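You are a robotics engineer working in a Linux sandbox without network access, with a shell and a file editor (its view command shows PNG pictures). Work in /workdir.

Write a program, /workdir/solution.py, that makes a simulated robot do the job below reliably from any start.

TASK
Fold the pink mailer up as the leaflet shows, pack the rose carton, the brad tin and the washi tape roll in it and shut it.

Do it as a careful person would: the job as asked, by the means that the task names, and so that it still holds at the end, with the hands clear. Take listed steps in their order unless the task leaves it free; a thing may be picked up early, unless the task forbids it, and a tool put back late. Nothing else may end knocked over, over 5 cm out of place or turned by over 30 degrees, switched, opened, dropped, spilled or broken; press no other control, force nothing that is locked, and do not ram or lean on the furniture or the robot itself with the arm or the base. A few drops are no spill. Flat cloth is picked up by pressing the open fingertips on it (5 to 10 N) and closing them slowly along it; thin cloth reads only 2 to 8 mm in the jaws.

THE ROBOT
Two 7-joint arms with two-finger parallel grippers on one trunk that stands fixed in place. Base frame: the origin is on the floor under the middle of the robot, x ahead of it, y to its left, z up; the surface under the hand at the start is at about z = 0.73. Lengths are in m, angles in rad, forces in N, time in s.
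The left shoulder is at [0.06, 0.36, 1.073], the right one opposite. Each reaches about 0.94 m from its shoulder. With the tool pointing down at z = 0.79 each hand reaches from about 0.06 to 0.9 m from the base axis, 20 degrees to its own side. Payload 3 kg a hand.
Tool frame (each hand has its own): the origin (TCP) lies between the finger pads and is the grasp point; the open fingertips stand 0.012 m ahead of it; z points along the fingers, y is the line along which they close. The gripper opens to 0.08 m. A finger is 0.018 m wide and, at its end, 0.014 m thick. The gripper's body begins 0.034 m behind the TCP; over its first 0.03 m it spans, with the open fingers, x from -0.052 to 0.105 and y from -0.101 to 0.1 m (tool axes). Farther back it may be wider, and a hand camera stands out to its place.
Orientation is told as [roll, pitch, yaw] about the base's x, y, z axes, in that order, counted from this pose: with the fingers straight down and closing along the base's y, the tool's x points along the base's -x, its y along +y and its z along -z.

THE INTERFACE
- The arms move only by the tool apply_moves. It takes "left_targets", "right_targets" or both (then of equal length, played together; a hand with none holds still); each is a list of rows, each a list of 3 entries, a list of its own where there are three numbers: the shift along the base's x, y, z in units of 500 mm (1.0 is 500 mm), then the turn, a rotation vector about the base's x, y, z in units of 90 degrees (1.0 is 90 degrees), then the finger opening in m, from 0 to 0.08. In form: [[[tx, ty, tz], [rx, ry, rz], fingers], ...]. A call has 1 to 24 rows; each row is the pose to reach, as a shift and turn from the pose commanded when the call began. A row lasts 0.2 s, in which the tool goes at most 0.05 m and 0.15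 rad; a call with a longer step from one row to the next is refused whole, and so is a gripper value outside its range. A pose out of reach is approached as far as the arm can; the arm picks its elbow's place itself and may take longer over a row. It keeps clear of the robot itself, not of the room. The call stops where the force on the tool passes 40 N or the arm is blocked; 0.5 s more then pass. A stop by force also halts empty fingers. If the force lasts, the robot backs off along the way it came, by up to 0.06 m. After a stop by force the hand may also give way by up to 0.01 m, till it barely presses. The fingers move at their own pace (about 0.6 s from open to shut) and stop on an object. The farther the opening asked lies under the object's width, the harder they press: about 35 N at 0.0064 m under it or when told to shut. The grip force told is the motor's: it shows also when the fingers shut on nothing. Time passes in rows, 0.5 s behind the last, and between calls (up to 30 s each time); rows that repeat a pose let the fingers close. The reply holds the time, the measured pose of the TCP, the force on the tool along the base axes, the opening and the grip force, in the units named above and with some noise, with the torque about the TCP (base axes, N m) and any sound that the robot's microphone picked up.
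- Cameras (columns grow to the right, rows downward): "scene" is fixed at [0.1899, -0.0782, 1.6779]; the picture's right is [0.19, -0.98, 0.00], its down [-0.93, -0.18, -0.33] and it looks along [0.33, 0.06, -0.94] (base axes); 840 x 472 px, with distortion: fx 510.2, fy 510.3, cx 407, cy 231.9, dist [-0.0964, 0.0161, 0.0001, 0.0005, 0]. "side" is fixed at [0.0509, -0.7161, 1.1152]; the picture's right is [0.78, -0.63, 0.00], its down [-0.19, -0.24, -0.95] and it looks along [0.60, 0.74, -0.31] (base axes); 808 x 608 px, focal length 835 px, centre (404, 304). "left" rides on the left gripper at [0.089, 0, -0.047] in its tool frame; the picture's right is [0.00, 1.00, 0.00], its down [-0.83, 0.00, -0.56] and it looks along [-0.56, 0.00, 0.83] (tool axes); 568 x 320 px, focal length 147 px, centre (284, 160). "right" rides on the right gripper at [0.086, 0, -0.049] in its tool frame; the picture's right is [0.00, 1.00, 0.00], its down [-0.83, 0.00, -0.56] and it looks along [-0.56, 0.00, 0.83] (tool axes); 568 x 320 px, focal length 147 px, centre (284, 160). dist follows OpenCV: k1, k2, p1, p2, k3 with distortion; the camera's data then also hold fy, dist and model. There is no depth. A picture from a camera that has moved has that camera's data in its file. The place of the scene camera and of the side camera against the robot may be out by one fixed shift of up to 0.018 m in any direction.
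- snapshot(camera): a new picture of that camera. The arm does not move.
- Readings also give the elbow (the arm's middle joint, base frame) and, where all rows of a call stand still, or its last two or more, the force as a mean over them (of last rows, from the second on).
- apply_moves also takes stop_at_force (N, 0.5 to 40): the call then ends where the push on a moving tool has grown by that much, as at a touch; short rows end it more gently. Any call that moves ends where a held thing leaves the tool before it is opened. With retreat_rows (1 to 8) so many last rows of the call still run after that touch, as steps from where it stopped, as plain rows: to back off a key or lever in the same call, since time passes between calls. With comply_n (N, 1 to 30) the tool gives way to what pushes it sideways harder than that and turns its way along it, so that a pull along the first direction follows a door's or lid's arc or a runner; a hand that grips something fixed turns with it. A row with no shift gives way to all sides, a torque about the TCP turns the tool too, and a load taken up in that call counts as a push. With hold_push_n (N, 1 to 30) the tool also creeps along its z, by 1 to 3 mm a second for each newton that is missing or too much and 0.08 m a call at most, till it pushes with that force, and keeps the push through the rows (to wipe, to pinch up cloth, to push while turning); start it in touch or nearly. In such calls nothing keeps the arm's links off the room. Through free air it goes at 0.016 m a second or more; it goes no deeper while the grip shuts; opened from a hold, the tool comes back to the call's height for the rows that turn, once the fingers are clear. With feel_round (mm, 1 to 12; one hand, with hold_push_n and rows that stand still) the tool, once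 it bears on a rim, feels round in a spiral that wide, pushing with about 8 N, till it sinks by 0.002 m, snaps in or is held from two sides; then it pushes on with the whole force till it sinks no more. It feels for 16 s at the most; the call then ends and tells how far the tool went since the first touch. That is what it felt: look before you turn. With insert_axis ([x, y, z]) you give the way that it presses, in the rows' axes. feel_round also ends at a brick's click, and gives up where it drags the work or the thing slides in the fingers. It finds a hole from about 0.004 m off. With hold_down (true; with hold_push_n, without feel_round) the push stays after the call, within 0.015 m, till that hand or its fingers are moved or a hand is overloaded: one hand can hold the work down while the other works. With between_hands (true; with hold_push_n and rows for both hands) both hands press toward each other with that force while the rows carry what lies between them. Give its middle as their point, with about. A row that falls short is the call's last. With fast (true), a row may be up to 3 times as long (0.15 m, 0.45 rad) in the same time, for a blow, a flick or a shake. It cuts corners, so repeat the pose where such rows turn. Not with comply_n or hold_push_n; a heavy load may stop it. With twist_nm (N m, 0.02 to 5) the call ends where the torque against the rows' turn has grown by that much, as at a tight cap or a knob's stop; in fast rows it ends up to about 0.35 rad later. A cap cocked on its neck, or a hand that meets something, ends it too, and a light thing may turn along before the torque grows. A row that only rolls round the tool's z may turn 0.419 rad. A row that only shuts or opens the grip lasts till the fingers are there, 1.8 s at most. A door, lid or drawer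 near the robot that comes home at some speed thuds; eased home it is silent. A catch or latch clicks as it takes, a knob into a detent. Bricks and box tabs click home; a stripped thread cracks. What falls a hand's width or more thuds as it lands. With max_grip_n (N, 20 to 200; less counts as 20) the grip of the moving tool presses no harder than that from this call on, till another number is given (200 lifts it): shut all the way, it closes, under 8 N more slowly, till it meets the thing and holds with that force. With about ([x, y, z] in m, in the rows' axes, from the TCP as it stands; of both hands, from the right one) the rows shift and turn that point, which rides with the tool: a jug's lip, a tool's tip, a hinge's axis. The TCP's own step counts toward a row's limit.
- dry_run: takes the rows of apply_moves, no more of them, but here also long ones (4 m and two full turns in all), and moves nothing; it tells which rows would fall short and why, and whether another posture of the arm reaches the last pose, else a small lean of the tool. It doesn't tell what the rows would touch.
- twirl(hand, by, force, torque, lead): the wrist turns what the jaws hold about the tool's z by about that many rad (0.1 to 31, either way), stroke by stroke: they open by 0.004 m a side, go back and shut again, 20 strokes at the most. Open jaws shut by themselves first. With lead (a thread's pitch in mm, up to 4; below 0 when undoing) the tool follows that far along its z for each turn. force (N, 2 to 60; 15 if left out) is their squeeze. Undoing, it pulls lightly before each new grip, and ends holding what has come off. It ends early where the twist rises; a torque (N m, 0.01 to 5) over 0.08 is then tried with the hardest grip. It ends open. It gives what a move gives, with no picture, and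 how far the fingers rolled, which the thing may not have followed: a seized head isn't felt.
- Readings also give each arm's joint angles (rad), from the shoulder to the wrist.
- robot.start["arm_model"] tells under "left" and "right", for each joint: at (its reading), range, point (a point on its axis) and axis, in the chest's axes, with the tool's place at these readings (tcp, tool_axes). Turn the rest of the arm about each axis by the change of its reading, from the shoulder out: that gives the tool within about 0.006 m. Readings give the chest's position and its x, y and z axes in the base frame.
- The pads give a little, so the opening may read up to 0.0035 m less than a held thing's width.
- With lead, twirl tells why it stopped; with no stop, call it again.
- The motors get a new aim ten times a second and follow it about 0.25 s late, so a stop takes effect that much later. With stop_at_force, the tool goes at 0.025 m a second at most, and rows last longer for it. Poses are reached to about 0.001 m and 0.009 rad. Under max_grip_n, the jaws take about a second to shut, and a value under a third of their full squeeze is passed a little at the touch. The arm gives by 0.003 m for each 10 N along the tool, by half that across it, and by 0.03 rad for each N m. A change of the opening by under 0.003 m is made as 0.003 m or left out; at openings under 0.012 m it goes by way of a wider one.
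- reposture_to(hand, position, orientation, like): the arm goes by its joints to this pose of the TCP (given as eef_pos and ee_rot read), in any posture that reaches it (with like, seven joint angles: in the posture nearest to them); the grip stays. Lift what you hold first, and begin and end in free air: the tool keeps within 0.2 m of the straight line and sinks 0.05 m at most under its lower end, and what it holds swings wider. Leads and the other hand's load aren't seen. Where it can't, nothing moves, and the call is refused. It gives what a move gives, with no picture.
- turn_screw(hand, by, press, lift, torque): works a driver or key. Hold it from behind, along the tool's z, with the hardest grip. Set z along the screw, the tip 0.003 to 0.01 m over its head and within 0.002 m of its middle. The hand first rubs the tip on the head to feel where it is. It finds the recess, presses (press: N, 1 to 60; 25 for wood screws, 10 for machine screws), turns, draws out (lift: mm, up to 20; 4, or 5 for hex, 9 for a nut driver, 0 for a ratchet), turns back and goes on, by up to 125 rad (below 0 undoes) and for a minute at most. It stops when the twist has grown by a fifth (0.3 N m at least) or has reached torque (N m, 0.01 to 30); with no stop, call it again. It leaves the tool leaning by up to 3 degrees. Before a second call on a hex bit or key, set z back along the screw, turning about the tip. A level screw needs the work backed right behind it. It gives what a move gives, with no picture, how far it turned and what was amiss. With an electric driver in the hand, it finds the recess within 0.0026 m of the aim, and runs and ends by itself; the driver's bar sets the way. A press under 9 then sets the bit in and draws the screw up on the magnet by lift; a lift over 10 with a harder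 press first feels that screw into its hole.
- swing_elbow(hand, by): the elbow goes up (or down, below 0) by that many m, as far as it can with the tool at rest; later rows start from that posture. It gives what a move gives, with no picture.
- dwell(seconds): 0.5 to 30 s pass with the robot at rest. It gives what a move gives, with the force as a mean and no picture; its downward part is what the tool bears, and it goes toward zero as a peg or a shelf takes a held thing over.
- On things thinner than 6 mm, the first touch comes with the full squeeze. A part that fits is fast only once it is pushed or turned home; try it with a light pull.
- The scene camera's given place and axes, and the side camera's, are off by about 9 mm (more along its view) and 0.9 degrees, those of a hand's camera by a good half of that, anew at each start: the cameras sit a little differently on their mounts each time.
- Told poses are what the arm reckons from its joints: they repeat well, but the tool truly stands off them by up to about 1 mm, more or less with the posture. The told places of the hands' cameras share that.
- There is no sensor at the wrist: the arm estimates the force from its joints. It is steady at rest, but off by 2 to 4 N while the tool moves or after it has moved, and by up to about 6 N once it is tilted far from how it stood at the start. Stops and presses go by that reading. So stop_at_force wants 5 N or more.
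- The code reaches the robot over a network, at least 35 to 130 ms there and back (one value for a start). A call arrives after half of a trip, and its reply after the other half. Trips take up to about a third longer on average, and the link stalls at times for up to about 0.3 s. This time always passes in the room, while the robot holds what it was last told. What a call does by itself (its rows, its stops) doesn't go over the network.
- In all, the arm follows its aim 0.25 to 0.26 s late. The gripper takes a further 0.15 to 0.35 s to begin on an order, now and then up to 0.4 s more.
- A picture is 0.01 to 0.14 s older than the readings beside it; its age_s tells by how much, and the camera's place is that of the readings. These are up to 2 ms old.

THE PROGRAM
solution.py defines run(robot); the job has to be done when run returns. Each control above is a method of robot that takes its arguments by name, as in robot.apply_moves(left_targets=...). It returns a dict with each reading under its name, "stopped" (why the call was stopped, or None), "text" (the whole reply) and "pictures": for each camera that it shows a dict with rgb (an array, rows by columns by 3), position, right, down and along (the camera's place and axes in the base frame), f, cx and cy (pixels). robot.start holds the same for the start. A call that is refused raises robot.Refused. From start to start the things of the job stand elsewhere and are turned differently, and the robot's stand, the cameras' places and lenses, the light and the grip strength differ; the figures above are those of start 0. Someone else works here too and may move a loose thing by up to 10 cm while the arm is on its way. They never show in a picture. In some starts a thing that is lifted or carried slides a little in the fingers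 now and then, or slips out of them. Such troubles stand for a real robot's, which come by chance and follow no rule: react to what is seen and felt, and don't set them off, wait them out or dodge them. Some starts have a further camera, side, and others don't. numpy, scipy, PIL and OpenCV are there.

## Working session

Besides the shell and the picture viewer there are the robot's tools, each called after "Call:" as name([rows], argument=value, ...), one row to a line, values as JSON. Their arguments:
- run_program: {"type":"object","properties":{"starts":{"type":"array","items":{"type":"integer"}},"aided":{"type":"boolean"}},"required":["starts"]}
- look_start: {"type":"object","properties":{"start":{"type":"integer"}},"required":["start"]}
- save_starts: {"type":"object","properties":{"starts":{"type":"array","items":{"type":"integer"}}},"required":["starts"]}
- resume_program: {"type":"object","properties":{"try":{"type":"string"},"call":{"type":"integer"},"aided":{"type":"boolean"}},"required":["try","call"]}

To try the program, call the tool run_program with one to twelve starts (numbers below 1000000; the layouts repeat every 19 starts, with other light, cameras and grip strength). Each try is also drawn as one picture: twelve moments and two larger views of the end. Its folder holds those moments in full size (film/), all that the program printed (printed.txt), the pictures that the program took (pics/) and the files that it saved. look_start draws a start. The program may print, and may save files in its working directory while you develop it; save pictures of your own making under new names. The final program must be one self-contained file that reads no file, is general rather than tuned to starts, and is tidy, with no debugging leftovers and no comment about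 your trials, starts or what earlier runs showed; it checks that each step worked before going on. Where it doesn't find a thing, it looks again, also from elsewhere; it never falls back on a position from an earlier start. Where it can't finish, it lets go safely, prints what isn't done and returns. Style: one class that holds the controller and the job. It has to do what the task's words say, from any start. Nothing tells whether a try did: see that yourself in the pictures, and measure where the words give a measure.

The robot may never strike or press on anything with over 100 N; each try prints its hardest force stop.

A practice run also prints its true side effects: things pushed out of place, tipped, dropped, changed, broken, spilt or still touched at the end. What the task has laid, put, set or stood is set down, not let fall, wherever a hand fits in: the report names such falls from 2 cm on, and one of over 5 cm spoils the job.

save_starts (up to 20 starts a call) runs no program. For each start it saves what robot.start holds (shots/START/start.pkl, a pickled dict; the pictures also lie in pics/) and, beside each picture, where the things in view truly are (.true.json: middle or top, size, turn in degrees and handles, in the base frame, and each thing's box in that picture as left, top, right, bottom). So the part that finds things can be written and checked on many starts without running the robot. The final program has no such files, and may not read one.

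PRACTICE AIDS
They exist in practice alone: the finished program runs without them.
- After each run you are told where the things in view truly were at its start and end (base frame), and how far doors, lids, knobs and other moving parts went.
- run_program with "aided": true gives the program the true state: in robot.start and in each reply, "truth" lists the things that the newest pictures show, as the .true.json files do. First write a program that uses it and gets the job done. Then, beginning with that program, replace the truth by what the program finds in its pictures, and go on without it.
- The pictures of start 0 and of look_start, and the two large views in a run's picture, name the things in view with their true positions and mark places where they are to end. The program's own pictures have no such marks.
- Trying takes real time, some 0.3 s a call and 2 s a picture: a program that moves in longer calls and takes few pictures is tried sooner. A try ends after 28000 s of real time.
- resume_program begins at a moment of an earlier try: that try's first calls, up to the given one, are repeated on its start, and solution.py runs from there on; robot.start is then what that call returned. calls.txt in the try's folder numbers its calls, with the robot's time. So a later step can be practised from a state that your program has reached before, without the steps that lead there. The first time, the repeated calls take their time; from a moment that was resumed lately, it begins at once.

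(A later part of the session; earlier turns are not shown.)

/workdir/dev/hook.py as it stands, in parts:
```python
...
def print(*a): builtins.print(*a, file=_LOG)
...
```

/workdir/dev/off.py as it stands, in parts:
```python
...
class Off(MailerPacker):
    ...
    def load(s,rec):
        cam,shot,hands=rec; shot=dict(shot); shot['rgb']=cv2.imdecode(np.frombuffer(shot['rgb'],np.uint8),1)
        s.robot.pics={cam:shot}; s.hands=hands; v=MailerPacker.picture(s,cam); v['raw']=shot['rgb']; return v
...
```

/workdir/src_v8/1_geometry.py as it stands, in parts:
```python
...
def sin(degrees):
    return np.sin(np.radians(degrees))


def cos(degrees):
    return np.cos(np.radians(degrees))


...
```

```bash
cd /workdir; cat dev/hook.py; for s in 100 109 116; do echo "## $s"; awk '/fold the flaps/{f=1} f' runs/071_start$s/log.txt | grep -v "LIMIT\|\] \[" | head -12 | cut -c1-220; done
```

```text
# ====================================================================== DEV HOOK (not in the final program)
import pickle, time, base64, traceback, zlib
np.set_printoptions(precision=1, suppress=True, linewidth=220)
TN = {'front': 'front wall', 'back': 'back wall', 'lid': 'lid', 'tuck': 'tuck flap'}
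for _h in HANDS:
    TN.update({f'{_h} front ear': f'{_h} front ear', f'{_h} back ear': f'{_h} back ear', f'{_h} wing': f'{_h} lid wing',
               f'{_h} outer': f'{_h} outer wall', f'{_h} top': f'{_h} wall top', f'{_h} inner': f'{_h} inner wall'})
import builtins
_LOG = open('log.txt', 'w', buffering=1)
def print(*a): builtins.print(*a, file=_LOG)
def short(n): return ''.join(w[0].upper() for w in n.split()[:-1]) + n.split()[-1][:3]
def pack_shot(shot):
    d = dict(shot); d['rgb'] = cv2.imencode('.png', shot['rgb'])[1].tobytes(); return d
class Proxy:
    def __init__(s, r): s.r, s.n, s.start, s.Refused, s.T, s.t, s.peak = r, 0, r.start, r.Refused, {}, 0, 0
    def __getattr__(s, name):
        def call(**k):
            s.n += 1
            rep = getattr(s.r, name)(**k)
            if name == 'snapshot':
                s.shot = rep['pictures'][k['camera']]; t = rep.get('truth') or []
                if isinstance(t, dict): t = [x for v in t.values() for x in (v.get('things', []) if isinstance(v, dict) else v if isinstance(v, list) else [])]
                s.T.update({x['name']: x for x in t})
            else:
                s.t = rep.get('clock', s.t)
                where = ' '.join('%s:%d' % (f.name, f.lineno) for f in traceback.extract_stack()[-6:-1] if f.name not in ('move', 'go', 'work', 'run', 'call', 'lift'))
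                if rep['stopped']: print('   #%d STOP %s [%s]' % (s.n, rep['stopped'][:150], where))
                if 'heard' in rep['text']: print('   #%d %s' % (s.n, rep['text'][rep['text'].index('heard'):][:50].split('\n')[0]))
                f = [np.linalg.norm(rep[h + '_ft_force']) for h in HANDS]
                if DEV.get('heights') and min(rep[h + '_eef_pos'][2] for h in HANDS) < .747: print('   #%d z' % s.n, [round(rep[h + '_eef_pos'][2] * 1000 - 742, 1) for h in HANDS], [np.round(rep[h + '_ft_force']).tolist() for h in HANDS])
                if DEV.get('trace') and any(t in where for t in DEV['trace'].split(',')): print('   #%d' % s.n, where.split()[-1], ' '.join('%s z%.1f o%.1f g%.0f %s' % (h[0], rep[h + '_eef_pos'][2] * 1000 - 730, rep[h + '_opening'] * 1000, rep[h + '_grasp_force'], np.round(rep[h + '_ft_force']).astype(int)) for h in HANDS))
                if DEV.get('joints') and any(t in where for t in DEV['joints'].split(',')): print('   #%d' % s.n, where.split()[-1], *[np.round(rep[h + '_joint angles'], 1) for h in HANDS])
                for h in HANDS:
                    q = np.array(rep[h + '_joint angles']); lim = np.array(s.start['arm_model'][h]['range']) if 'arm_model' in s.start else None
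                    m = np.minimum(q - lim[:, 0], lim[:, 1] - q) if lim is not None else [9]
                    if min(m) < .12: print('   #%d LIMIT %s j%d %.2f [%s]' % (s.n, h, np.argmin(m) + 1, min(m), where))
                if max(f) > 26 or 'hold_push_n' in k: print('   #%d force %s [%s]' % (s.n, np.round(f), where))
            return rep
        return call
class Dev(MailerPacker):
    def __init__(s, robot):
        p = Proxy(robot)
        if DEV.get('state'):
            eye = (robot.start.get('pictures') or {}).get('scene'); extra = 0
            if eye is None: eye = robot.snapshot(camera='scene')['pictures']['scene']; extra = 1
            st = pickle.loads(zlib.decompress(base64.b64decode(min(DEV['state'], key=lambda k: np.linalg.norm(np.subtract(k[0], eye['position'])))[1]))); p.n = st.pop('call') + extra; s.skip = st.pop('what')
            if st['obstacles'] is not None:
                b, c, _ = st['obstacles']; st['obstacles'] = b, c + np.dstack([*np.meshgrid(5. * np.arange(b.shape[1]), 5. * np.arange(b.shape[0])), np.zeros(b.shape)])
            s.__dict__.update(st); s.robot = p; s.pattern, s.rim = s.sample_pattern()
        else: super().__init__(p); s.skip = None
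        s.shots = []
    def picture(s, camera):
        v = super().picture(camera); s.shots.append((camera, pack_shot(s.robot.shot), v['hands'])); v['shot'] = s.shots[-1]; return v
    def truth(s, extra=('scene',)):
        if not DEV.get('aided'): return None
        for c in extra: s.robot.snapshot(camera=c)
        T = s.robot.T; b = T.get('pink mailer')
        box = None if b is None else vec(b['centre'][0] * 1000, b['centre'][1] * 1000, s.box[2] + wrap(b['yaw'] - s.box[2]) if s.box is not None else b['yaw'])
        return dict(box=box, tilt=b and b['tilt'], folds={k: T['pink mailer ' + n]['now'] for k, n in TN.items() if 'pink mailer ' + n in T},
                    things={n: vec(T[n]['centre'][0] * 1000, T[n]['centre'][1] * 1000, T[n]['yaw'], T[n]['centre'][2] * 1000 - 730, T[n]['tilt']) for n in THINGS if n in T})
    def dump(s, kind, **d): pickle.dump(dict(d, mounts=s.mounts, call=s.robot.n), open('%s_%04d.pkl' % (kind, s.robot.n), 'wb'))
    def peek(s, tag, *cams):
        s.robot.T = {}; t = s.truth(cams or ('scene', 'left', 'right'))
        if t: print('   peek', tag, '#%d' % s.robot.n, t['box'] - s.box, t['tilt'], ' '.join('%s %.*f' % (short(k), 1 if DEV.get('fine') else 0, v) for k, v in t['folds'].items() if abs(v) > 2 and re.search(DEV.get('only', ''), short(k))), s.force('left').round(), s.force('right').round(),
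                    *(['%s z%.1f o%.1f g%.0f' % (h[0], s.measured(h)[0][2], s.measured(h)[2], s.reading[h + '_grasp_force']) for h in HANDS] if DEV.get('fine') else []))
    def look(s, *loose, **k):
        s.robot.T = {}; s.shots = []; before = s.box.copy(), dict(s.folds); err = None; t0 = time.process_time()
        try: super().look(*loose, **k)
        except RuntimeError as e: err = e
        dt = time.process_time() - t0; t = s.truth(()); caller = traceback.extract_stack()[-2].name
        s.dump('look', shots=s.shots, before=before, after=(s.box.copy(), dict(s.folds)), loose=loose, kw=k, truth=t, caller=caller, locked=set(s.locked))
        line = '  #%d t=%.0f %s %.1fs q=%.2f %s' % (s.robot.n, s.robot.t, caller, dt, s.quality, 'FAILED' if err else '')
        if t and t['box'] is not None:
            d = s.box - t['box']; bad = {n: s.folds[n] - v for n, v in t['folds'].items() if abs(s.folds[n] - v) > 4}
            print(line, t['box'], 'tilt %d' % t['tilt'] if t['tilt'] else '', 'moved', t['box'] - before[0], 'err', d, '|', ' '.join('%s %.0f' % (short(n), t['folds'][n]) for n in (loose if len(loose) < 9 else t['folds']) if n in t['folds']), '|', ' '.join('%s %.0f%+.0f' % (short(n), t['folds'][n], e) for n, e in bad.items()))
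            if DEV.get('override') and (err or np.abs(d).max() > 3 or any(abs(e) > 7 for e in bad.values())):
                print('     OVERRIDE'); err = None; s.folds.update(t['folds'])
                if np.abs(d).max() > 2: s.box = t['box']
        else: print(line, s.box, 'moved', s.box - before[0], ' '.join('%s %.0f' % (short(n), s.folds[n]) for n in loose))
        if err: raise err
    def go(s, *a, **k):
        super().go(*a, **k); f = traceback.extract_stack()[-2]
        if f.name in DEV.get('peek', '').split(','): s.peek('%s:%d' % (f.name, f.lineno))
    def fit_model(s, *a, **k): s.quality = super().fit_model(*a, **k); return s.quality
    def find_blank(s):
        if s.skip: return
        s.quality = 0; t0 = time.process_time()
        try: super().find_blank()
        finally:
            t = s.truth(); s.dump('find', shots=s.shots, box=s.box, truth=t)
            print('found', s.box, 'q=%.2f' % s.quality, '%.0fs' % (time.process_time() - t0), t and t['box'], {k: v.round(1).tolist() for k, v in s.mounts.items()}, s.board)
    def spot_things(s, middle, size):
        old = dict(s.things); s.shots = []; super().spot_things(middle, size); s.robot.T = {}; t = s.truth(('left', 'scene'))
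        f = {n: v for n, v in s.things.items() if old.get(n) is not v}
        s.dump('spot', shots=s.shots, middle=middle, size=size, found=f, truth=t, box=s.box)
        near = {n: v for n, v in (t['things'] if t else {}).items() if np.abs(v[:2] - middle[:2]).max() < size / 2 - 20}
        def err(n, v):
            e = v - t['things'][n][:4] + vec(0, 0, 0, 10.25); e[2] = wrap(e[2], 180) * ('carton' in n); return e.round(1).tolist()
        print('  #%d spot %d' % (s.robot.n, size), ' '.join('%s %s%s' % (n.split()[-1], 'err%s' % err(n, v) if t and n in t['things'] else v.round().tolist(), ' in%s' % s.in_box(v).round() if s.inside(v) else '') for n, v in f.items()), *(['MISSING', [n for n in near if n not in f]] if set(near) - set(f) else []))
    def next_step(s):
        step = super().next_step()
        if not step: return
        what = step[0]; st = {k: v for k, v in s.__dict__.items() if k not in ('robot', 'pattern', 'rim', 'shots', 'skip')}
        st['reading'] = {k: v for k, v in st['reading'].items() if k not in ('pictures', 'truth')}
        pickle.dump(dict(st, call=s.robot.n, what=what), open('state_%04d_%s.pkl' % (s.robot.n, what.replace(' ', '_')), 'wb'))
        if DEV.get('until') == what: raise SystemExit
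        print('== #%d t=%.0f %s' % (s.robot.n, s.robot.t, what)); return step
    def recover(s):
        s.peek('trouble')
        if DEV.get('norecover'): raise SystemExit
        super().recover()
def run(robot):
    try: Dev(robot).run()
    except SystemExit: print('dev end')
    except Exception: print(traceback.format_exc())
    builtins.print(open('log.txt').read().split('\n')[-2][:150])
## 100
== #501 t=686 fold the flaps
   #523 STOP stopped in row 9 (right hand): the held thing left the tool; the commanded pose is now the measured one [flatten_wing:1385]
   #526 STOP stopped in row 8 (left hand): the force on the tool passed its limit at 44 N (the readings are from after the stop); the commanded pose is now the mea [flatten_wing:1393]
While trying to fold the flaps: stopped in row 8 (left hand): the force on the tool passed its limit at 44 N (the readings are from after the stop); the commanded pose is now the measured one
  #541 t=763 recover 0.4s q=0.77  [418. -70. -75.]  moved [-16.2  -8.3  15.5] err [0.9 1.  0. ] | lid -37 tuc 38 Lwin 4 Rwin 25 | 
== #545 t=767 fold the flaps
  #571 t=823 fold_flaps 0.4s q=0.76  [417. -67. -76.]  moved [-1.9  2.  -1. ] err [ 1.4  0.7 -0.2] | tuc 38 Lwin 92 Rwin 104 | tuc 38-5
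== #571 t=823 shut the lid
  #578 t=834 tuck_in 0.2s q=0.68  [417. -67. -76.]  moved [-1.4 -0.7  0.2] err [ 1.7  0.3 -0.1] |  | 
  #607 t=880 shut_lid 0.3s q=0.72  [427. -63. -77.]  moved [ 8.3  3.7 -0.9] err [ 1.3  0.4 -0.4] |  | Ltop 95-5 Linn 84+6
The mailer is folded, packed and shut.
## 109
== #505 t=682 fold the flaps
   #527 STOP stopped in row 9 (right hand): the held thing left the tool; the commanded pose is now the measured one [flatten_wing:1385]
   #530 STOP stopped in row 9 (left hand): the force on the tool passed its limit at 43 N (the readings are from after the stop); the commanded pose is now the mea [flatten_wing:1393]
While trying to fold the flaps: stopped in row 9 (left hand): the force on the tool passed its limit at 43 N (the readings are from after the stop); the commanded pose is now the measured one
  #545 t=760 recover 0.4s q=0.72  [ 419. -117.  -73.]  moved [-17.3  -8.7  17.3] err [-1.1  2.9 -0.7] | lid -36 tuc 34 Lwin 4 Rwin 25 | 
== #549 t=764 fold the flaps
  #575 t=819 fold_flaps 0.4s q=0.69  [ 414. -125.  -75.]  moved [ -3.9 -10.9  -1.3] err [-1.5  2.5  0.3] | tuc 34 Lwin 34 Rwin 100 | tuc 34-6 Lwin 34+63
== #575 t=819 shut the lid
  #582 t=830 tuck_in 0.2s q=0.76  [ 414. -125.  -75.]  moved [ 1.5 -2.5 -0.3] err [-1.9  2.2  0.4] |  | Lwin 34+63
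  #611 t=876 shut_lid 1.5s q=0.65  [ 411. -130.  -83.]  moved [-1.1 -7.2 -8.4] err [-1.8  2.9  0.1] |  | Lwin -26+124 Ltop 95-5 Linn 84+6
The mailer is folded, packed and shut.
## 116
== #463 t=654 fold the flaps
   #485 STOP stopped in row 15 (right hand): the held thing left the tool; the commanded pose is now the measured one [flatten_wing:1385]
   #488 STOP stopped in row 4 (left hand): the force on the tool passed its limit at 43 N (the readings are from after the stop); the commanded pose is now the mea [flatten_wing:1393]
While trying to fold the flaps: stopped in row 4 (left hand): the force on the tool passed its limit at 43 N (the readings are from after the stop); the commanded pose is now the measured one
  #503 t=733 recover 0.4s q=0.73  [431. -70. -75.]  moved [ -4.6 -11.5  15.2] err [ 0.9  0.8 -0.4] | tuc 38 Lwin -4 Rwin 30 | 
== #507 t=737 fold the flaps
  #533 t=791 fold_flaps 0.3s q=0.72  [430. -67. -76.]  moved [-1.9  2.2 -0.6] err [ 1.2 -0.1 -0.7] | tuc 38 Lwin 93 Rwin 104 | 
== #533 t=791 shut the lid
  #540 t=802 tuck_in 1.3s q=0.65  [430. -67. -76.]  moved [-1.2  0.1  0.7] err [ 1.4 -0.  -0.5] |  | Lout 90-6
  #570 t=851 shut_lid 0.3s q=0.76  [436. -65. -76.]  moved [4.6 2.  0.5] err [ 1.4 -0.2 -0.3] |  | Lout 90-7 Ltop 95-5 Linn 84+6
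The mailer is folded, packed and shut.
```

```bash
cd /workdir; python3 - <<'E'
import pickle,glob,numpy as np
np.set_printoptions(precision=1,suppress=True,linewidth=200)
def rz(d): a=np.radians(d); return np.array([[np.cos(a),-np.sin(a)],[np.sin(a),np.cos(a)]])
for s in range(160,172):
    print('##',s)
    fs=sorted(glob.glob('runs/077_start%d/look_*.pkl'%s)); last=None
    for f in fs:
        d=pickle.load(open(f,'rb')); t=d['truth']
        if not t or t['box'] is None or len(t['things'])<2: continue
        ins={n.split()[-1]:np.r_[rz(-t['box'][2])@(v[:2]-t['box'][:2]),(v[2]-t['box'][2]+90)%180-90,v[3],v[4]] for n,v in t['things'].items()}
        if sum(abs(v[0])<70 and abs(v[1])<45 for v in ins.values())<len(ins): continue
        key=np.concatenate([v[:2] for v in ins.values()])
        if last is not None and len(last)==len(key) and np.abs(key-last).max()<2: continue
        last=key
        print(f[-8:-4],d['caller'],*['%s %s'%(n,v if n=='carton' else v[[0,1,3,4]]) for n,v in ins.items()])
E
grep -v "LIMIT\|force \[" runs/077_start162/log.txt | head -90 | cut -c1-230
```

```text
## 160
0566 set_down carton [-38.  21. -90.  13.   0.] tin [23. 28. 13.  0.] roll [  2. -21.  87.   0.]
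0579 pack carton [-38.  21. -90.  13.   0.] tin [23. 28. 13.  0.] roll [  5. -13.  13.   0.]
0607 fold_wings carton [-37.2  20.9 -89.   13.    0. ] tin [26.7 26.7 13.   0. ] roll [  6.1 -13.7  13.    0. ]
0641 recover carton [-38.4  18.4  90.   13.    0. ] tin [31.4 25.6 13.   0. ] roll [  5.2 -13.4  13.    0. ]
0672 fold_wings carton [-39.3  16.9 -89.   13.    0. ] tin [30.  15.9 13.   0. ] roll [  2.9 -18.9  13.    0. ]
## 161
0474 set_down carton [-37.  21.  89.  13.   0.] tin [24. 28. 13.  0.] roll [  4. -23.  88.   0.]
0487 pack carton [-37.  21.  89.  13.   0.] tin [24. 28. 13.  0.] roll [  6. -13.  13.   0.]
0514 fold_wings carton [-37.  19. -90.  13.   0.] tin [23. 22. 13.  0.] roll [  5. -18.  13.   0.]
0544 crease_tuck carton [-42.4  15.8 -87.   14.    0. ] tin [16.7 23.8 13.   0. ] roll [  1.7 -18.   13.    0. ]
## 162
0549 set_down carton [-37.6  20.7  89.   13.    0. ] tin [22.5 25.6 13.   0. ] roll [  4.6 -24.1  88.    0. ]
0562 pack carton [-37.6  20.7  89.   13.    0. ] tin [22.5 25.6 13.   0. ] roll [  4.8 -14.1  13.    0. ]
0596 recover carton [-41.9  17.4  89.   13.    0. ] tin [17.8 20.1 13.   0. ] roll [ -2.5 -21.1  13.    0. ]
0627 recover carton [-40.9  16.7  89.   13.    0. ] tin [19.2 18.2 13.   0. ] roll [ -2.9 -23.2  13.    0. ]
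0658 fold_wings carton [-41.5  14.8  89.   13.    0. ] tin [18.7 13.1 13.   0. ] roll [ -4.1 -27.   13.    0. ]
0770 recover carton [-40.9  16.3 -90.   13.    0. ] tin [21.  16.1 13.   0. ] roll [ -3.7 -26.7  13.    0. ]
0822 recover carton [-40.   16.5  88.   13.    0. ] tin [23.4 13.3 13.   0. ] roll [ -3.4 -26.7  13.    0. ]
0848 recover carton [-38.9  18.7  87.   13.    0. ] tin [24.5 15.6 13.   0. ] roll [ -3.4 -27.1  13.    0. ]
## 163
0497 set_down carton [-39.  20. -90.  13.   0.] tin [23. 28. 13.  0.] roll [  5. -24.  87.   0.]
0510 pack carton [-39.  20. -90.  13.   0.] tin [23. 28. 13.  0.] roll [  4. -13.  13.   0.]
0537 fold_wings carton [-38.7  19.7 -90.   13.    0. ] tin [23.4 22.6 13.   0. ] roll [  2.7 -19.   13.    0. ]
## 164
0446 set_down carton [-38.  22. -90.  13.   0.] tin [23. 28. 13.  0.] roll [  3. -21.  88.   0.]
0459 pack carton [-38.  22. -90.  13.   0.] tin [23. 28. 13.  0.] roll [  4. -12.  13.   0.]
0486 fold_wings carton [-37.  21. -90.  13.   0.] tin [24. 20. 13.  0.] roll [  3. -18.  13.   0.]
0543 recover carton [-39.9  21.7 -88.   14.    0. ] tin [21.2 27.2 13.   0. ] roll [  2.8 -15.   13.    0. ]
## 165
0445 set_down carton [-39.  19. -90.  13.   0.] tin [22. 26. 13.  0.] roll [  5. -26.  88.   0.]
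0458 pack carton [-39.  19. -90.  13.   0.] tin [22. 26. 13.  0.] roll [  4. -15.  13.   0.]
0485 fold_wings carton [-38.2  13.3 -87.   13.    0. ] tin [22.6 21.4 13.   0. ] roll [  3.4 -21.9  13.    0. ]
0569 shut_lid carton [-38.5  14.7 -86.   14.    0. ] tin [23.2 22.8 13.   0. ] roll [  4.7 -19.8  13.    0. ]
## 166
0473 set_down carton [-38.  23.  89.  13.   0.] tin [23. 28. 13.  0.] roll [  3. -22.  88.   0.]
0486 pack carton [-38.  23.  89.  13.   0.] tin [23. 28. 13.  0.] roll [  4. -12.  13.   0.]
0513 fold_wings carton [-38.3  19.3 -89.   13.    0. ] tin [22.6 23.4 13.   0. ] roll [  3.3 -15.9  13.    0. ]
## 167
0448 set_down carton [-38.  21. -90.  13.   0.] tin [24. 28. 13.  0.] roll [  4. -21.  88.   0.]
0461 pack carton [-38.  21. -90.  13.   0.] tin [24. 28. 13.  0.] roll [  5. -12.  13.   0.]
0494 recover carton [-41.3  19.1 -90.   13.    0. ] tin [19.  22.6 13.   0. ] roll [ -2.4 -19.1  13.    0. ]
0525 fold_wings carton [-41.9  17.2 -89.   13.    0. ] tin [17.6 17.8 13.   0. ] roll [ -3.7 -23.9  13.    0. ]
## 168
0465 set_down carton [-39.  20. -90.  13.   0.] tin [22. 28. 13.  0.] roll [  3. -22.  89.   0.]
0478 pack carton [-39.  20. -90.  13.   0.] tin [22. 28. 13.  0.] roll [  3. -12.  13.   0.]
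0505 fold_wings carton [-38.3  18.3 -88.   13.    0. ] tin [21.6 23.4 13.   0. ] roll [  2.3 -17.   13.    0. ]
## 169
0482 set_down carton [-38.  21. -90.  13.   0.] tin [24. 28. 13.  0.] roll [  4. -22.  87.   0.]
0495 pack carton [-38.  21. -90.  13.   0.] tin [24. 28. 13.  0.] roll [  6. -13.  13.   0.]
0522 fold_wings carton [-38.3  18.3 -88.   13.    0. ] tin [23.6 22.4 13.   0. ] roll [  5.3 -17.9  13.    0. ]
## 170
0464 set_down carton [-38.  20. -89.  13.   0.] tin [24. 28. 13.  0.] roll [  5. -21.  87.   0.]
0477 pack carton [-38.  20. -89.  13.   0.] tin [24. 28. 13.  0.] roll [  6. -12.  13.   0.]
0504 fold_wings carton [-38.  18. -89.  13.   0.] tin [25. 23. 13.  0.] roll [  5. -17.  13.   0.]
0570 shut_lid carton [-37.7  19.7 -89.   14.    0. ] tin [25.8 25.3 13.   0. ] roll [  4.9 -15.4  13.    0. ]
## 171
0452 set_down carton [-38.  21. -90.  13.   0.] tin [24. 28. 13.  0.] roll [  4. -22.  88.   0.]
0465 pack carton [-38.  21. -90.  13.   0.] tin [24. 28. 13.  0.] roll [  6. -13.  13.   0.]
0492 fold_wings carton [-38.3  19.3 -89.   13.    0. ] tin [23.6 23.4 13.   0. ] roll [  4.3 -16.9  13.    0. ]
variant O
found [333.5 -59.5 -78.6] q=0.95 1s [334. -61. -78.] {'left': [4.6, 3.2, -1.6, 0.2, -0.3, 0.1], 'right': [0.9, -0.9, -1.8, 0.1, 0.3, 0.3], 'scene': [6.0, -4.1, 12.7, -1.1, -1.1, -0.3]} [470.9 284.4]
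== #18 t=21 turn the blank
  #26 t=29 turn_blank 0.3s q=0.93  [334. -61. -78.]  moved [ 0.5 -1.5  0.6] err [-0.5  1.  -0.6] |  | 
   #27 STOP stopped in row 13 (left hand): the force on the tool passed its limit at 47 N (the readings are from after the stop); the commanded pose is now the me [turn_blank:934 feel_table:804]
While trying to turn the blank: stopped in row 13 (left hand): the force on the tool passed its limit at 47 N (the readings are from after the stop); the commanded pose is now the measured one
   peek trouble #30 [ 0.5 -1.   0.6] 0  [0. 0. 1.] [-2.  0.  1.]
  #42 t=48 recover 0.6s q=0.96  [332. -61. -79.]  moved [-1.5 -1.  -0.4] err [0.1 1.5 0.1] |  | 
== #46 t=52 turn the blank
  #54 t=58 turn_blank 0.3s q=0.95  [332. -61. -79.]  moved [-0.1 -1.5 -0.1] err [0.3 1.3 0.1] |  | 
  #66 t=80 turn_blank 0.3s q=0.97  [ 391.  -50. -130.]  moved [-0.1 -0.3 -0.5] err [-0.3  1.2 -0.1] |  | 
== #66 t=80 turn the blank
  #74 t=85 turn_blank 0.3s q=0.92  [ 391.  -50. -130.]  moved [ 0.3 -1.2  0.1] err [-0.4  1.1 -0. ] |  | 
  #85 t=106 turn_blank 0.3s q=0.97  [ 450.  -40. -181.]  moved [ 0.  0. -1.] err [-0.4  0.4  0.1] |  | 
== #85 t=106 raise the front wall
  #92 t=114 raise_front 0.3s q=0.87  [ 450.  -40. -181.]  moved [ 0.4 -0.4 -0.1] err [-0.6  0.7  0.1] | fro -0 | 
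  #126 t=165 raise_front 0.3s q=0.91  [ 450.  -40. -180.]  moved [0.7 0.3 0.9] err [-0.4  0.4 -0.7] | fro 76 | 
== #126 t=165 raise the back wall
  #131 t=168 raise_back 0.3s q=0.95  [ 450.  -40. -180.]  moved [ 0.4 -0.4  0.7] err [-0.2  0.3 -0.8] |  | 
  #154 t=202 measure 0.3s q=0.74  [ 450.  -40. -180.]  moved [0.2 1.2 0.8] err [-0.   0.1 -0.8] |  | 
  #167 t=226 measure 2.6s q=0.58  [ 450.  -40. -180.]  moved [0.2 1.2 0.8] err [-1.  -1.5 -1.7] | bac 5 | bac 5+13
  #188 t=271 raise_back 0.7s q=0.86  [ 445.  -53. -177.]  moved [ -4.  -11.5   4.7] err [-0.1  0.7  0.2] | bac 86 lid -53 | LBear -33+19
== #188 t=271 fold the right ears in
  #193 t=277 hold_front 0.3s q=0.76  [ 445.  -53. -177.]  moved [ 0.1 -0.7 -0.2] err [0.1 0.6 0.1] | fro 76 | LBear -33+17
  #201 t=287 carry 0.3s q=0.79  [495. -61. -90.]  moved [ 0. -1.  0.] err [ 0.9  1.1 -0.8] |  | LBear -33+17
  #215 t=323 fold_ears 0.4s q=0.81  [495. -61. -90.]  moved [-0.9 -1.1  0.8] err [ 0.3  1.1 -0.8] | RFear 86 bac 84 | LBear -33+17
== #215 t=323 fold the right ears in
  #220 t=326 carry 0.3s q=0.80  [495. -60. -90.]  moved [-0.3 -0.1  0.8] err [ 0.2  1.  -0.7] |  | LBear -33+17
  #234 t=361 fold_ears 0.4s q=0.84  [495. -60. -90.]  moved [-0.2 -1.   0.7] err [-0.7  0.8 -0.5] | RFear 91 RBear 85 bac 78 | LBear -32+16
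== #234 t=361 fold the left ears in
  #243 t=372 hold_front 0.3s q=0.76  [494. -60. -90.]  moved [-0.3 -0.8  0.5] err [-0.6  0.9 -0.6] | fro 77 | 
  #251 t=381 carry 0.3s q=0.80  [ 495. -132.  -90.]  moved [ 0. -2.  0.] err [-0.3  1.9 -0.5] |  | 
   #255 STOP stopped in row 23 (left hand): the force on the tool passed its limit at 42 N (the readings are from after the stop); the commanded pose is now the me [fold_ears:1084 _fine:1749]
While trying to fold the left ears in: stopped in row 23 (left hand): the force on the tool passed its limit at 42 N (the readings are from after the stop); the commanded pose is now the measured one
   peek trouble #258 [ 6.3 -7.9 -2.5] 0  [-3.  1.  2.] [ 2. -3. -0.]
  #270 t=408 recover 0.7s q=0.89  [ 496. -135.  -91.]  moved [ 1.3 -4.9 -0.5] err [ 0.1  0.9 -0.2] | LFear -10 LBear 43 RFear 91 RBear 85 | RFear 91+5
== #274 t=412 fold the left ears in
  #279 t=416 hold_front 0.3s q=0.73  [ 496. -135.  -91.]  moved [-0.1 -0.9  0.2] err [ 0.1  1.1 -0.2] | fro 77 | RFear 91+6
  #286 t=422 carry 0.3s q=0.75  [ 497. -135.  -91.]  moved [ 0.9 -1.1  0.2] err [-0.8  1.1 -0.7] |  | LBear 43+4 RFear 91+6
  #300 t=457 fold_ears 0.4s q=0.80  [ 497. -135.  -91.]  moved [ 0.8 -1.1  0.7] err [-0.5  0.2 -0.5] | LFear 87 LBear 84 bac 75 | LFear 87-5 RFear 90+6
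== #300 t=457 raise the left wall
  #306 t=460 carry 0.3s q=0.83  [ 495. -125.  -90.]  moved [0. 0. 0.] err [-0.2  1.1 -0.1] |  | LFear 87-4 RFear 90+6
  #322 t=484 raise_side 0.4s q=0.80  [ 495. -126.  -90.]  moved [ 0.2 -2.1  0.1] err [-0.3  2.1 -0.3] | Lout 41 | RFear 90+6
== #322 t=484 raise the right wall
  #331 t=495 hold_front 0.4s q=0.84  [ 495. -125.  -90.]  moved [ 0.3 -1.1  0.3] err [-0.6  0.2 -0.1] | fro 77 | 
  #339 t=503 carry 0.3s q=0.78  [494. -63. -92.]  moved [-1. -3. -2.] err [ 0.3  0.4 -0.5] |  | 
  #355 t=526 raise_side 0.4s q=0.70  [495. -62. -92.] tilt 1 moved [0.7 0.6 0.5] err [-0.5 -0.4  0.1] | Rtop 1 | RFear 90+5
== #355 t=526 roll the right wall in
  #360 t=528 carry 0.3s q=0.74  [495. -63. -92.]  moved [ 0.5 -0.6 -0.1] err [ 0.2  0.6 -0.3] |  | RFear 90+5
  #371 t=545 square_walls 0.3s q=0.82  [495. -60. -90.]  moved [-0.2  2.4  2.3] err [ 0.8  0.1 -0.1] | fro 80 bac 76 | RFear 90+5 Rtop 74-5 Rinn 17+4
   #383 STOP stopped in row 16 (right hand): the held thing left the tool; the commanded pose is now the measured one [roll_side_in:1183 _fine:1749]
   #387 heard: click
  #412 t=599 roll_side_in 0.4s q=0.80  [497. -61. -92.]  moved [ 1.2 -1.1 -1.9] err [0.1 0.  0.2] |  | 
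== #412 t=599 roll the left wall in
  #417 t=603 hold_front 0.3s q=0.74  [497. -61. -92.]  moved [-0.1 -0.  -0.2] err [-0.   0.4  0.2] | fro 90 | 
  #425 t=611 carry 1.6s q=0.62  [ 495. -125.  -90.] tilt 1 moved [ 0.  0. -0.] err [-0.  -1.6 -0.6] |  | 
   #431 STOP stopped in row 16 (left hand): the held thing left the tool; the commanded pose is now the measured one [roll_side_in:1183 _fine:1749]
   #431 heard: click
  #458 t=656 roll_side_in 1.8s q=0.63  [ 495. -125.  -90.] tilt 1 moved [0.  1.6 0.6] err [-0.1 -0.1 -0.9] |  | 
== #458 t=656 set the box out
  #463 t=661 carry 1.6s q=0.51  [465. -65. -89.] tilt 1 moved [0. 0. 1.] err [ 0.8 -0.5 -0.8] |  | 
== #466 t=668 pack the rose carton
  #471 spot 400 roll err[-1.3, 0.8, 0.0, 0.2] carton err[0.2, 0.4, 1.0, 0.2] tin err[0.1, 0.5, 0.0, 0.2]
  #477 spot 280 tin err[0.1, 1.2, 0.0, 0.2] carton err[2.3, 1.2, 0.0, 0.2]
  #481 spot 280 tin err[-0.1, 1.9, 0.0, 0.2] carton err[1.7, 1.9, 0.0, 0.2]
  #490 t=693 set_down 0.3s q=0.68  [465. -65. -89.]  moved [-0.8  0.5  0.8] err [ 1.8 -0.6 -0.5] |  | 
  #503 spot 200 carton err[0.0, 0.0, 0.0, 0.2] in[-38.  18.]
  #506 t=712 pack 0.3s q=0.75  [465. -65. -89.]  moved [-1.8  0.6  0.5] err [ 1.  -0.3 -0.6] |  | 
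== #506 t=712 pack the brad tin
  #512 spot 280 roll err[0.8, 1.0, 0.0, 0.2] tin err[1.6, 0.7, 0.0, 0.2]
  #521 t=730 set_down 0.3s q=0.77  [465. -65. -89.]  moved [-1.   0.3  0.6] err [ 1.6  0.6 -0.5] |  | 
  #531 spot 200 carton err[0.0, 0.2, 0.0, 0.2] in[-37.  19.] tin err[1.2, 0.3, 0.0, 0.2] in[23. 25.]
  #534 t=744 pack 0.3s q=0.72  [465. -65. -89.]  moved [-1.6 -0.6  0.5] err [ 1.  -0.4 -0.6] |  | 
== #534 t=744 pack the washi tape roll
  #540 spot 280 roll err[0.9, 1.7, 0.0, 0.2]
  #549 t=761 set_down 0.3s q=0.76  [465. -65. -89.]  moved [-1.   0.4  0.6] err [ 0.8  0.8 -0.9] |  | 
  #559 spot 200 carton err[0.1, 0.2, 0.0, 0.2] in[-37.  19.] tin err[1.4, 0.1, 0.0, 0.2] in[23. 27.] roll err[-0.2, 0.5, 0.0, 0.2] in[  5. -15.]
  #562 t=775 pack 0.3s q=0.73  [465. -65. -89.]  moved [-0.8 -0.8  0.9] err [ 0.9 -0.2 -0.7] |  | 
== #562 t=775 fold the wings
   #578 STOP stopped in row 8 (right hand): the held thing left the tool; the commanded pose is now the measured one [flatten_wing:1404 _fine:1749]
   #581 STOP stopped in row 6 (left hand): the force on the tool passed its limit at 45 N (the readings are from after the stop); the commanded pose is now the mea [flatten_wing:1411 _fine:1749]
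While trying to fold the wings: stopped in row 6 (left hand): the force on the tool passed its limit at 45 N (the readings are from after the stop); the commanded pose is now the measured one
   peek trouble #584 [-0.9 -8.8 11.7] 0 lid -34 Lwin -8 Rwin 32 [-4.  0.  1.] [ 2. -5.  2.]
  #596 t=844 recover 0.6s q=0.72  [461. -81. -75.]  moved [ -4.9 -15.8  14.7] err [0.9 0.3 0.2] | Lwin -4 Rwin 29 | 
== #600 t=848 fold the wings
   #612 STOP stopped in row 16 (right hand): the force on the tool passed its limit at 40 N (the readings are from after the stop); the commanded pose is now the m [flatten_wing:1404 _fine:1749]
While trying to fold the wings: stopped in row 16 (right hand): the force on the tool passed its limit at 40 N (the readings are from after the stop); the commanded pose is now the measured one
   peek trouble #615 [ 2.1 -1.3  0.8] 0 lid -35 Rwin 36 [ 0. -1. -1.] [ 1. -0.  1.]
  #627 t=891 recover 0.5s q=0.69  [464. -79. -73.]  moved [2.1 1.7 1.8] err [ 0.8 -0.  -0.4] | lid -36 Lwin -1 Rwin 36 | 
== #631 t=895 fold the wings
```

```bash
cd /workdir; cat > /tmp/ins.py <<'E'
import pickle,glob,numpy as np,sys
np.set_printoptions(precision=1,suppress=True,linewidth=200)
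def rz(d): a=np.radians(d); return np.array([[np.cos(a),-np.sin(a)],[np.sin(a),np.cos(a)]])
for D in sorted(glob.glob('runs/%s_start*'%sys.argv[1])):
    out=[]
    for f in sorted(glob.glob(D+'/look_*.pkl'))[-16:]:
        d=pickle.load(open(f,'rb')); t=d['truth']
        if not t or t['box'] is None or 'washi tape roll' not in t['things']: continue
        v=t['things']['washi tape roll']; p=rz(-t['box'][2])@(v[:2]-t['box'][:2])
        if abs(p[0])<70 and abs(p[1])<45 and v[3]<20: out.append('%s(%.0f,%.0f)'%(d['caller'],*p))
    print(D[5:],*out)
E
python3 /tmp/ins.py 07[0-3]; grep -h "peek go\|peek fold_flaps\|peek flatten\|peek crease" runs/0[4-7]*/log.txt | head -30 | cut -c1-200
```

```text
070_start38 pack(4,-12) fold_flaps(3,-16) tuck_in(3,-16) shut_lid(3,-15)
070_start40 pack(6,-13) recover(6,-13) fold_flaps(5,-17) tuck_in(5,-17) shut_lid(5,-15)
070_start42 pack(5,-14) fold_flaps(5,-19) tuck_in(5,-19) shut_lid(6,-18)
070_start46 pack(5,-13) fold_flaps(3,-16) tuck_in(3,-16) shut_lid(3,-15)
070_start47 pack(6,-13) fold_flaps(5,-17) tuck_in(5,-17) shut_lid(6,-17)
070_start49 pack(5,-14) fold_flaps(5,-18) tuck_in(5,-18) shut_lid(6,-17)
070_start50 pack(5,-13) fold_flaps(4,-17) tuck_in(4,-17) shut_lid(4,-17)
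070_start53 pack(6,-13) fold_flaps(6,-16) tuck_in(6,-16) shut_lid(7,-16)
070_start55 pack(4,-13) fold_flaps(4,-17) tuck_in(4,-17) shut_lid(4,-16)
070_start56 pack(5,-12) fold_flaps(2,-16) tuck_in(2,-16) shut_lid(4,-16)
070_start58 pack(7,-12) fold_flaps(6,-16) tuck_in(6,-16) shut_lid(6,-15)
070_start64 pack(5,-12) fold_flaps(5,-17) tuck_in(5,-17) shut_lid(5,-16)
071_start100 pack(4,-13) recover(4,-19) fold_flaps(2,-23) tuck_in(2,-23) shut_lid(3,-23)
071_start101 pack(4,-13) fold_flaps(3,-17) tuck_in(3,-17) shut_lid(4,-17)
071_start102 pack(5,-13) fold_flaps(4,-18) tuck_in(4,-18) shut_lid(4,-18)
071_start103 pack(5,-13) fold_flaps(4,-18) tuck_in(4,-18) shut_lid(4,-17)
071_start105 pack(5,-12) fold_flaps(4,-16) tuck_in(4,-16) shut_lid(4,-17)
071_start108 pack(7,-14) fold_flaps(6,-17) tuck_in(6,-17) shut_lid(6,-17)
071_start109 pack(3,-13) recover(-0,-19) fold_flaps(-2,-24) tuck_in(-2,-24) shut_lid(-2,-24)
071_start111 pack(5,-12) fold_flaps(5,-16) tuck_in(5,-16) shut_lid(5,-15)
071_start112
071_start115 pack(5,-12) fold_flaps(4,-17) tuck_in(4,-17) shut_lid(5,-16)
071_start116 pack(4,-13) recover(-3,-19) fold_flaps(-3,-22) tuck_in(-3,-22) shut_lid(-4,-21)
071_start117 pack(5,-13) fold_flaps(-2,-12) fold_flaps(-2,-11) tuck_in(-2,-11) recover(-1,-12) fold_flaps(-2,-10) recover(-2,-10) fold_flaps(-3,-9) tuck_in(-3,-9) shut_lid(-2,-9)
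072_start120 pack(5,-13) fold_flaps(4,-17) tuck_in(4,-17) shut_lid(5,-16)
072_start123 pack(4,-13) fold_flaps(4,-18) tuck_in(4,-18) shut_lid(5,-18)
072_start124 pack(5,-13) fold_flaps(4,-16) tuck_in(4,-16) shut_lid(4,-16)
072_start127 pack(3,-14) fold_flaps(2,-19) tuck_in(2,-19) shut_lid(2,-18)
072_start128 pack(6,-13) fold_flaps(6,-16) tuck_in(6,-16) shut_lid(6,-17)
072_start129 pack(5,-12) fold_flaps(5,-16) tuck_in(5,-16) shut_lid(6,-16)
072_start131 pack(5,-14) fold_flaps(4,-18) tuck_in(4,-18) shut_lid(5,-18)
072_start133 pack(5,-13) fold_flaps(4,-18) tuck_in(4,-18) shut_lid(4,-18)
072_start134 pack(4,-13) fold_flaps(3,-15) tuck_in(3,-15) shut_lid(3,-16)
072_start135 pack(3,-13) fold_flaps(2,-18) tuck_in(2,-18) shut_lid(3,-17)
072_start136
072_start137
073_start121 pack(6,-14) fold_flaps(6,-17) tuck_in(6,-17) shut_lid(6,-17)
073_start122 pack(6,-13) fold_flaps(5,-16) tuck_in(5,-16) shut_lid(5,-17)
073_start125 pack(6,-13) fold_flaps(5,-18) tuck_in(5,-18) shut_lid(5,-17)
073_start126 pack(6,-13) fold_flaps(6,-15) fold_flaps(5,-17) tuck_in(5,-17) shut_lid(6,-16)
073_start130 pack(6,-13) fold_flaps(6,-17) tuck_in(6,-17) shut_lid(5,-16)
073_start132 pack(4,-12) fold_flaps(3,-16) tuck_in(3,-16) shut_lid(5,-15)
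073_start136 pack(4,-12) fold_flaps(2,-15) tuck_in(2,-15) shut_lid(3,-14)
073_start137 pack(6,-13) fold_flaps(4,-18) tuck_in(4,-18) shut_lid(5,-17)
073_start138 pack(4,-12) fold_flaps(3,-17) tuck_in(3,-17) shut_lid(4,-17)
073_start139 pack(4,-13) fold_flaps(4,-17) tuck_in(4,-17) shut_lid(5,-17)
073_start143 pack(3,-14) fold_flaps(1,-18) tuck_in(1,-18) shut_lid(2,-18)
073_start156 pack(6,-14) fold_flaps(5,-17) tuck_in(5,-17) shut_lid(6,-16)
   peek go:1271 #517 [ 0.6 -2.5  2. ] 0 bac 90.6 lid -16.3 LFear 89.4 LBear 89.4 Lout 89.5 Ltop 81.6 Linn 97.6 Rtop 86.6 [-2. -1.  3.] [ 0. -2. -1.] l z113.8 o2.9 g36 r z200.1 o80.0 g0
   peek go:1271 #523 [ 1.6 -2.5  2. ] 0 bac 90.8 lid -16.4 LFear 89.4 LBear 89.4 Lout 89.5 Ltop 81.6 Linn 97.5 Rtop 86.6 [-2. -1.  4.] [ 1. -1.  0.] l z113.8 o2.9 g36 r z186.6 o40.0 g0
   peek go:1271 #529 [-0.4 -1.5 -0. ] 0 bac 90.8 lid -28.6 tuc 38.3 LFear 89.4 LBear 89.4 Lout 89.5 Ltop 81.6 Linn 97.5 Rtop 86.6 [-3. -3.  3.] [ 1.  0. -3.] l z109.2 o2.9 g35 r z217.6 o24.9 g0
   peek go:1271 #533 [-0.4 -1.5 -0. ] 0 bac 90.8 lid -35.9 tuc 38.3 LFear 89.4 LBear 89.4 Lout 89.5 Ltop 81.6 Linn 97.5 Rtop 86.6 [-3.  0.  4.] [ 0.  0. -2.] l z105.0 o2.9 g36 r z217.6 o24.9 g0
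   peek go:1271 #542 [ 0.6 -1.5 -0. ] 0 lid -35.6 tuc 38.2 LBear 89.4 Lout 89.5 Ltop 81.6 Linn 97.5 RBear 89.4 Rwin 34.4 Rout 89.5 Rtop 86.6 [-2.  0.  5.] [2. 3. 1.] l z105.2 o2.9 g36 r z100.5 o45.8 g
   peek go:1271 #546 [ 0.6 -0.5 -0. ] 0 lid -35.5 tuc 38.2 LBear 89.4 Lout 89.5 Ltop 81.6 RBear 89.4 Rwin 96.5 Rout 89.5 Rtop 86.6 Rinn 92.6 [-1.  1.  4.] [ 1. -2. -1.] l z105.2 o2.9 g36 r z107.9 o45.
   peek go:1271 #550 [-1.4 -0.5 -1. ] 0 bac 90.5 lid -35.6 tuc 38.2 LBear 89.4 Ltop 81.6 RBear 89.4 Rwin 172.0 Rout 89.5 Rtop 86.6 Rinn 92.6 [-2.  0.  3.] [-1.  0.  2.] l z105.5 o2.9 g36 r z104.3 o5.8
   peek go:1271 #555 [-0.4  0.5 -1. ] 1 bac 90.3 lid -35.9 tuc 38.2 LBear 89.4 Lwin 34.7 Ltop 81.6 RBear 89.4 Rwin 172.0 Rout 89.5 Rtop 86.6 Rinn 92.6 [-3. -0.  4.] [-0.  0.  1.] l z100.2 o45.8 g0 r z
   peek go:1271 #559 [ 0.6  0.5 -2. ] 1 bac 90.2 lid -35.7 tuc 38.2 LBear 89.4 Lwin 94.7 Lout 89.5 Ltop 81.6 Linn 97.5 RBear 89.4 Rwin 172.0 Rtop 86.6 [-4.  1.  3.] [-0. -1.  1.] l z107.4 o45.8 g0 r z
   peek go:1271 #563 [-0.4 -0.5 -0. ] 0 bac 90.2 lid -36.0 tuc 38.2 LBear 89.4 Lwin 172.0 Ltop 81.6 Linn 97.5 RBear 89.4 Rwin 172.0 Rtop 86.6 Rinn 92.6 [-2.  2.  4.] [ 0. -3.  1.] l z102.9 o6.1 g27 r 
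```

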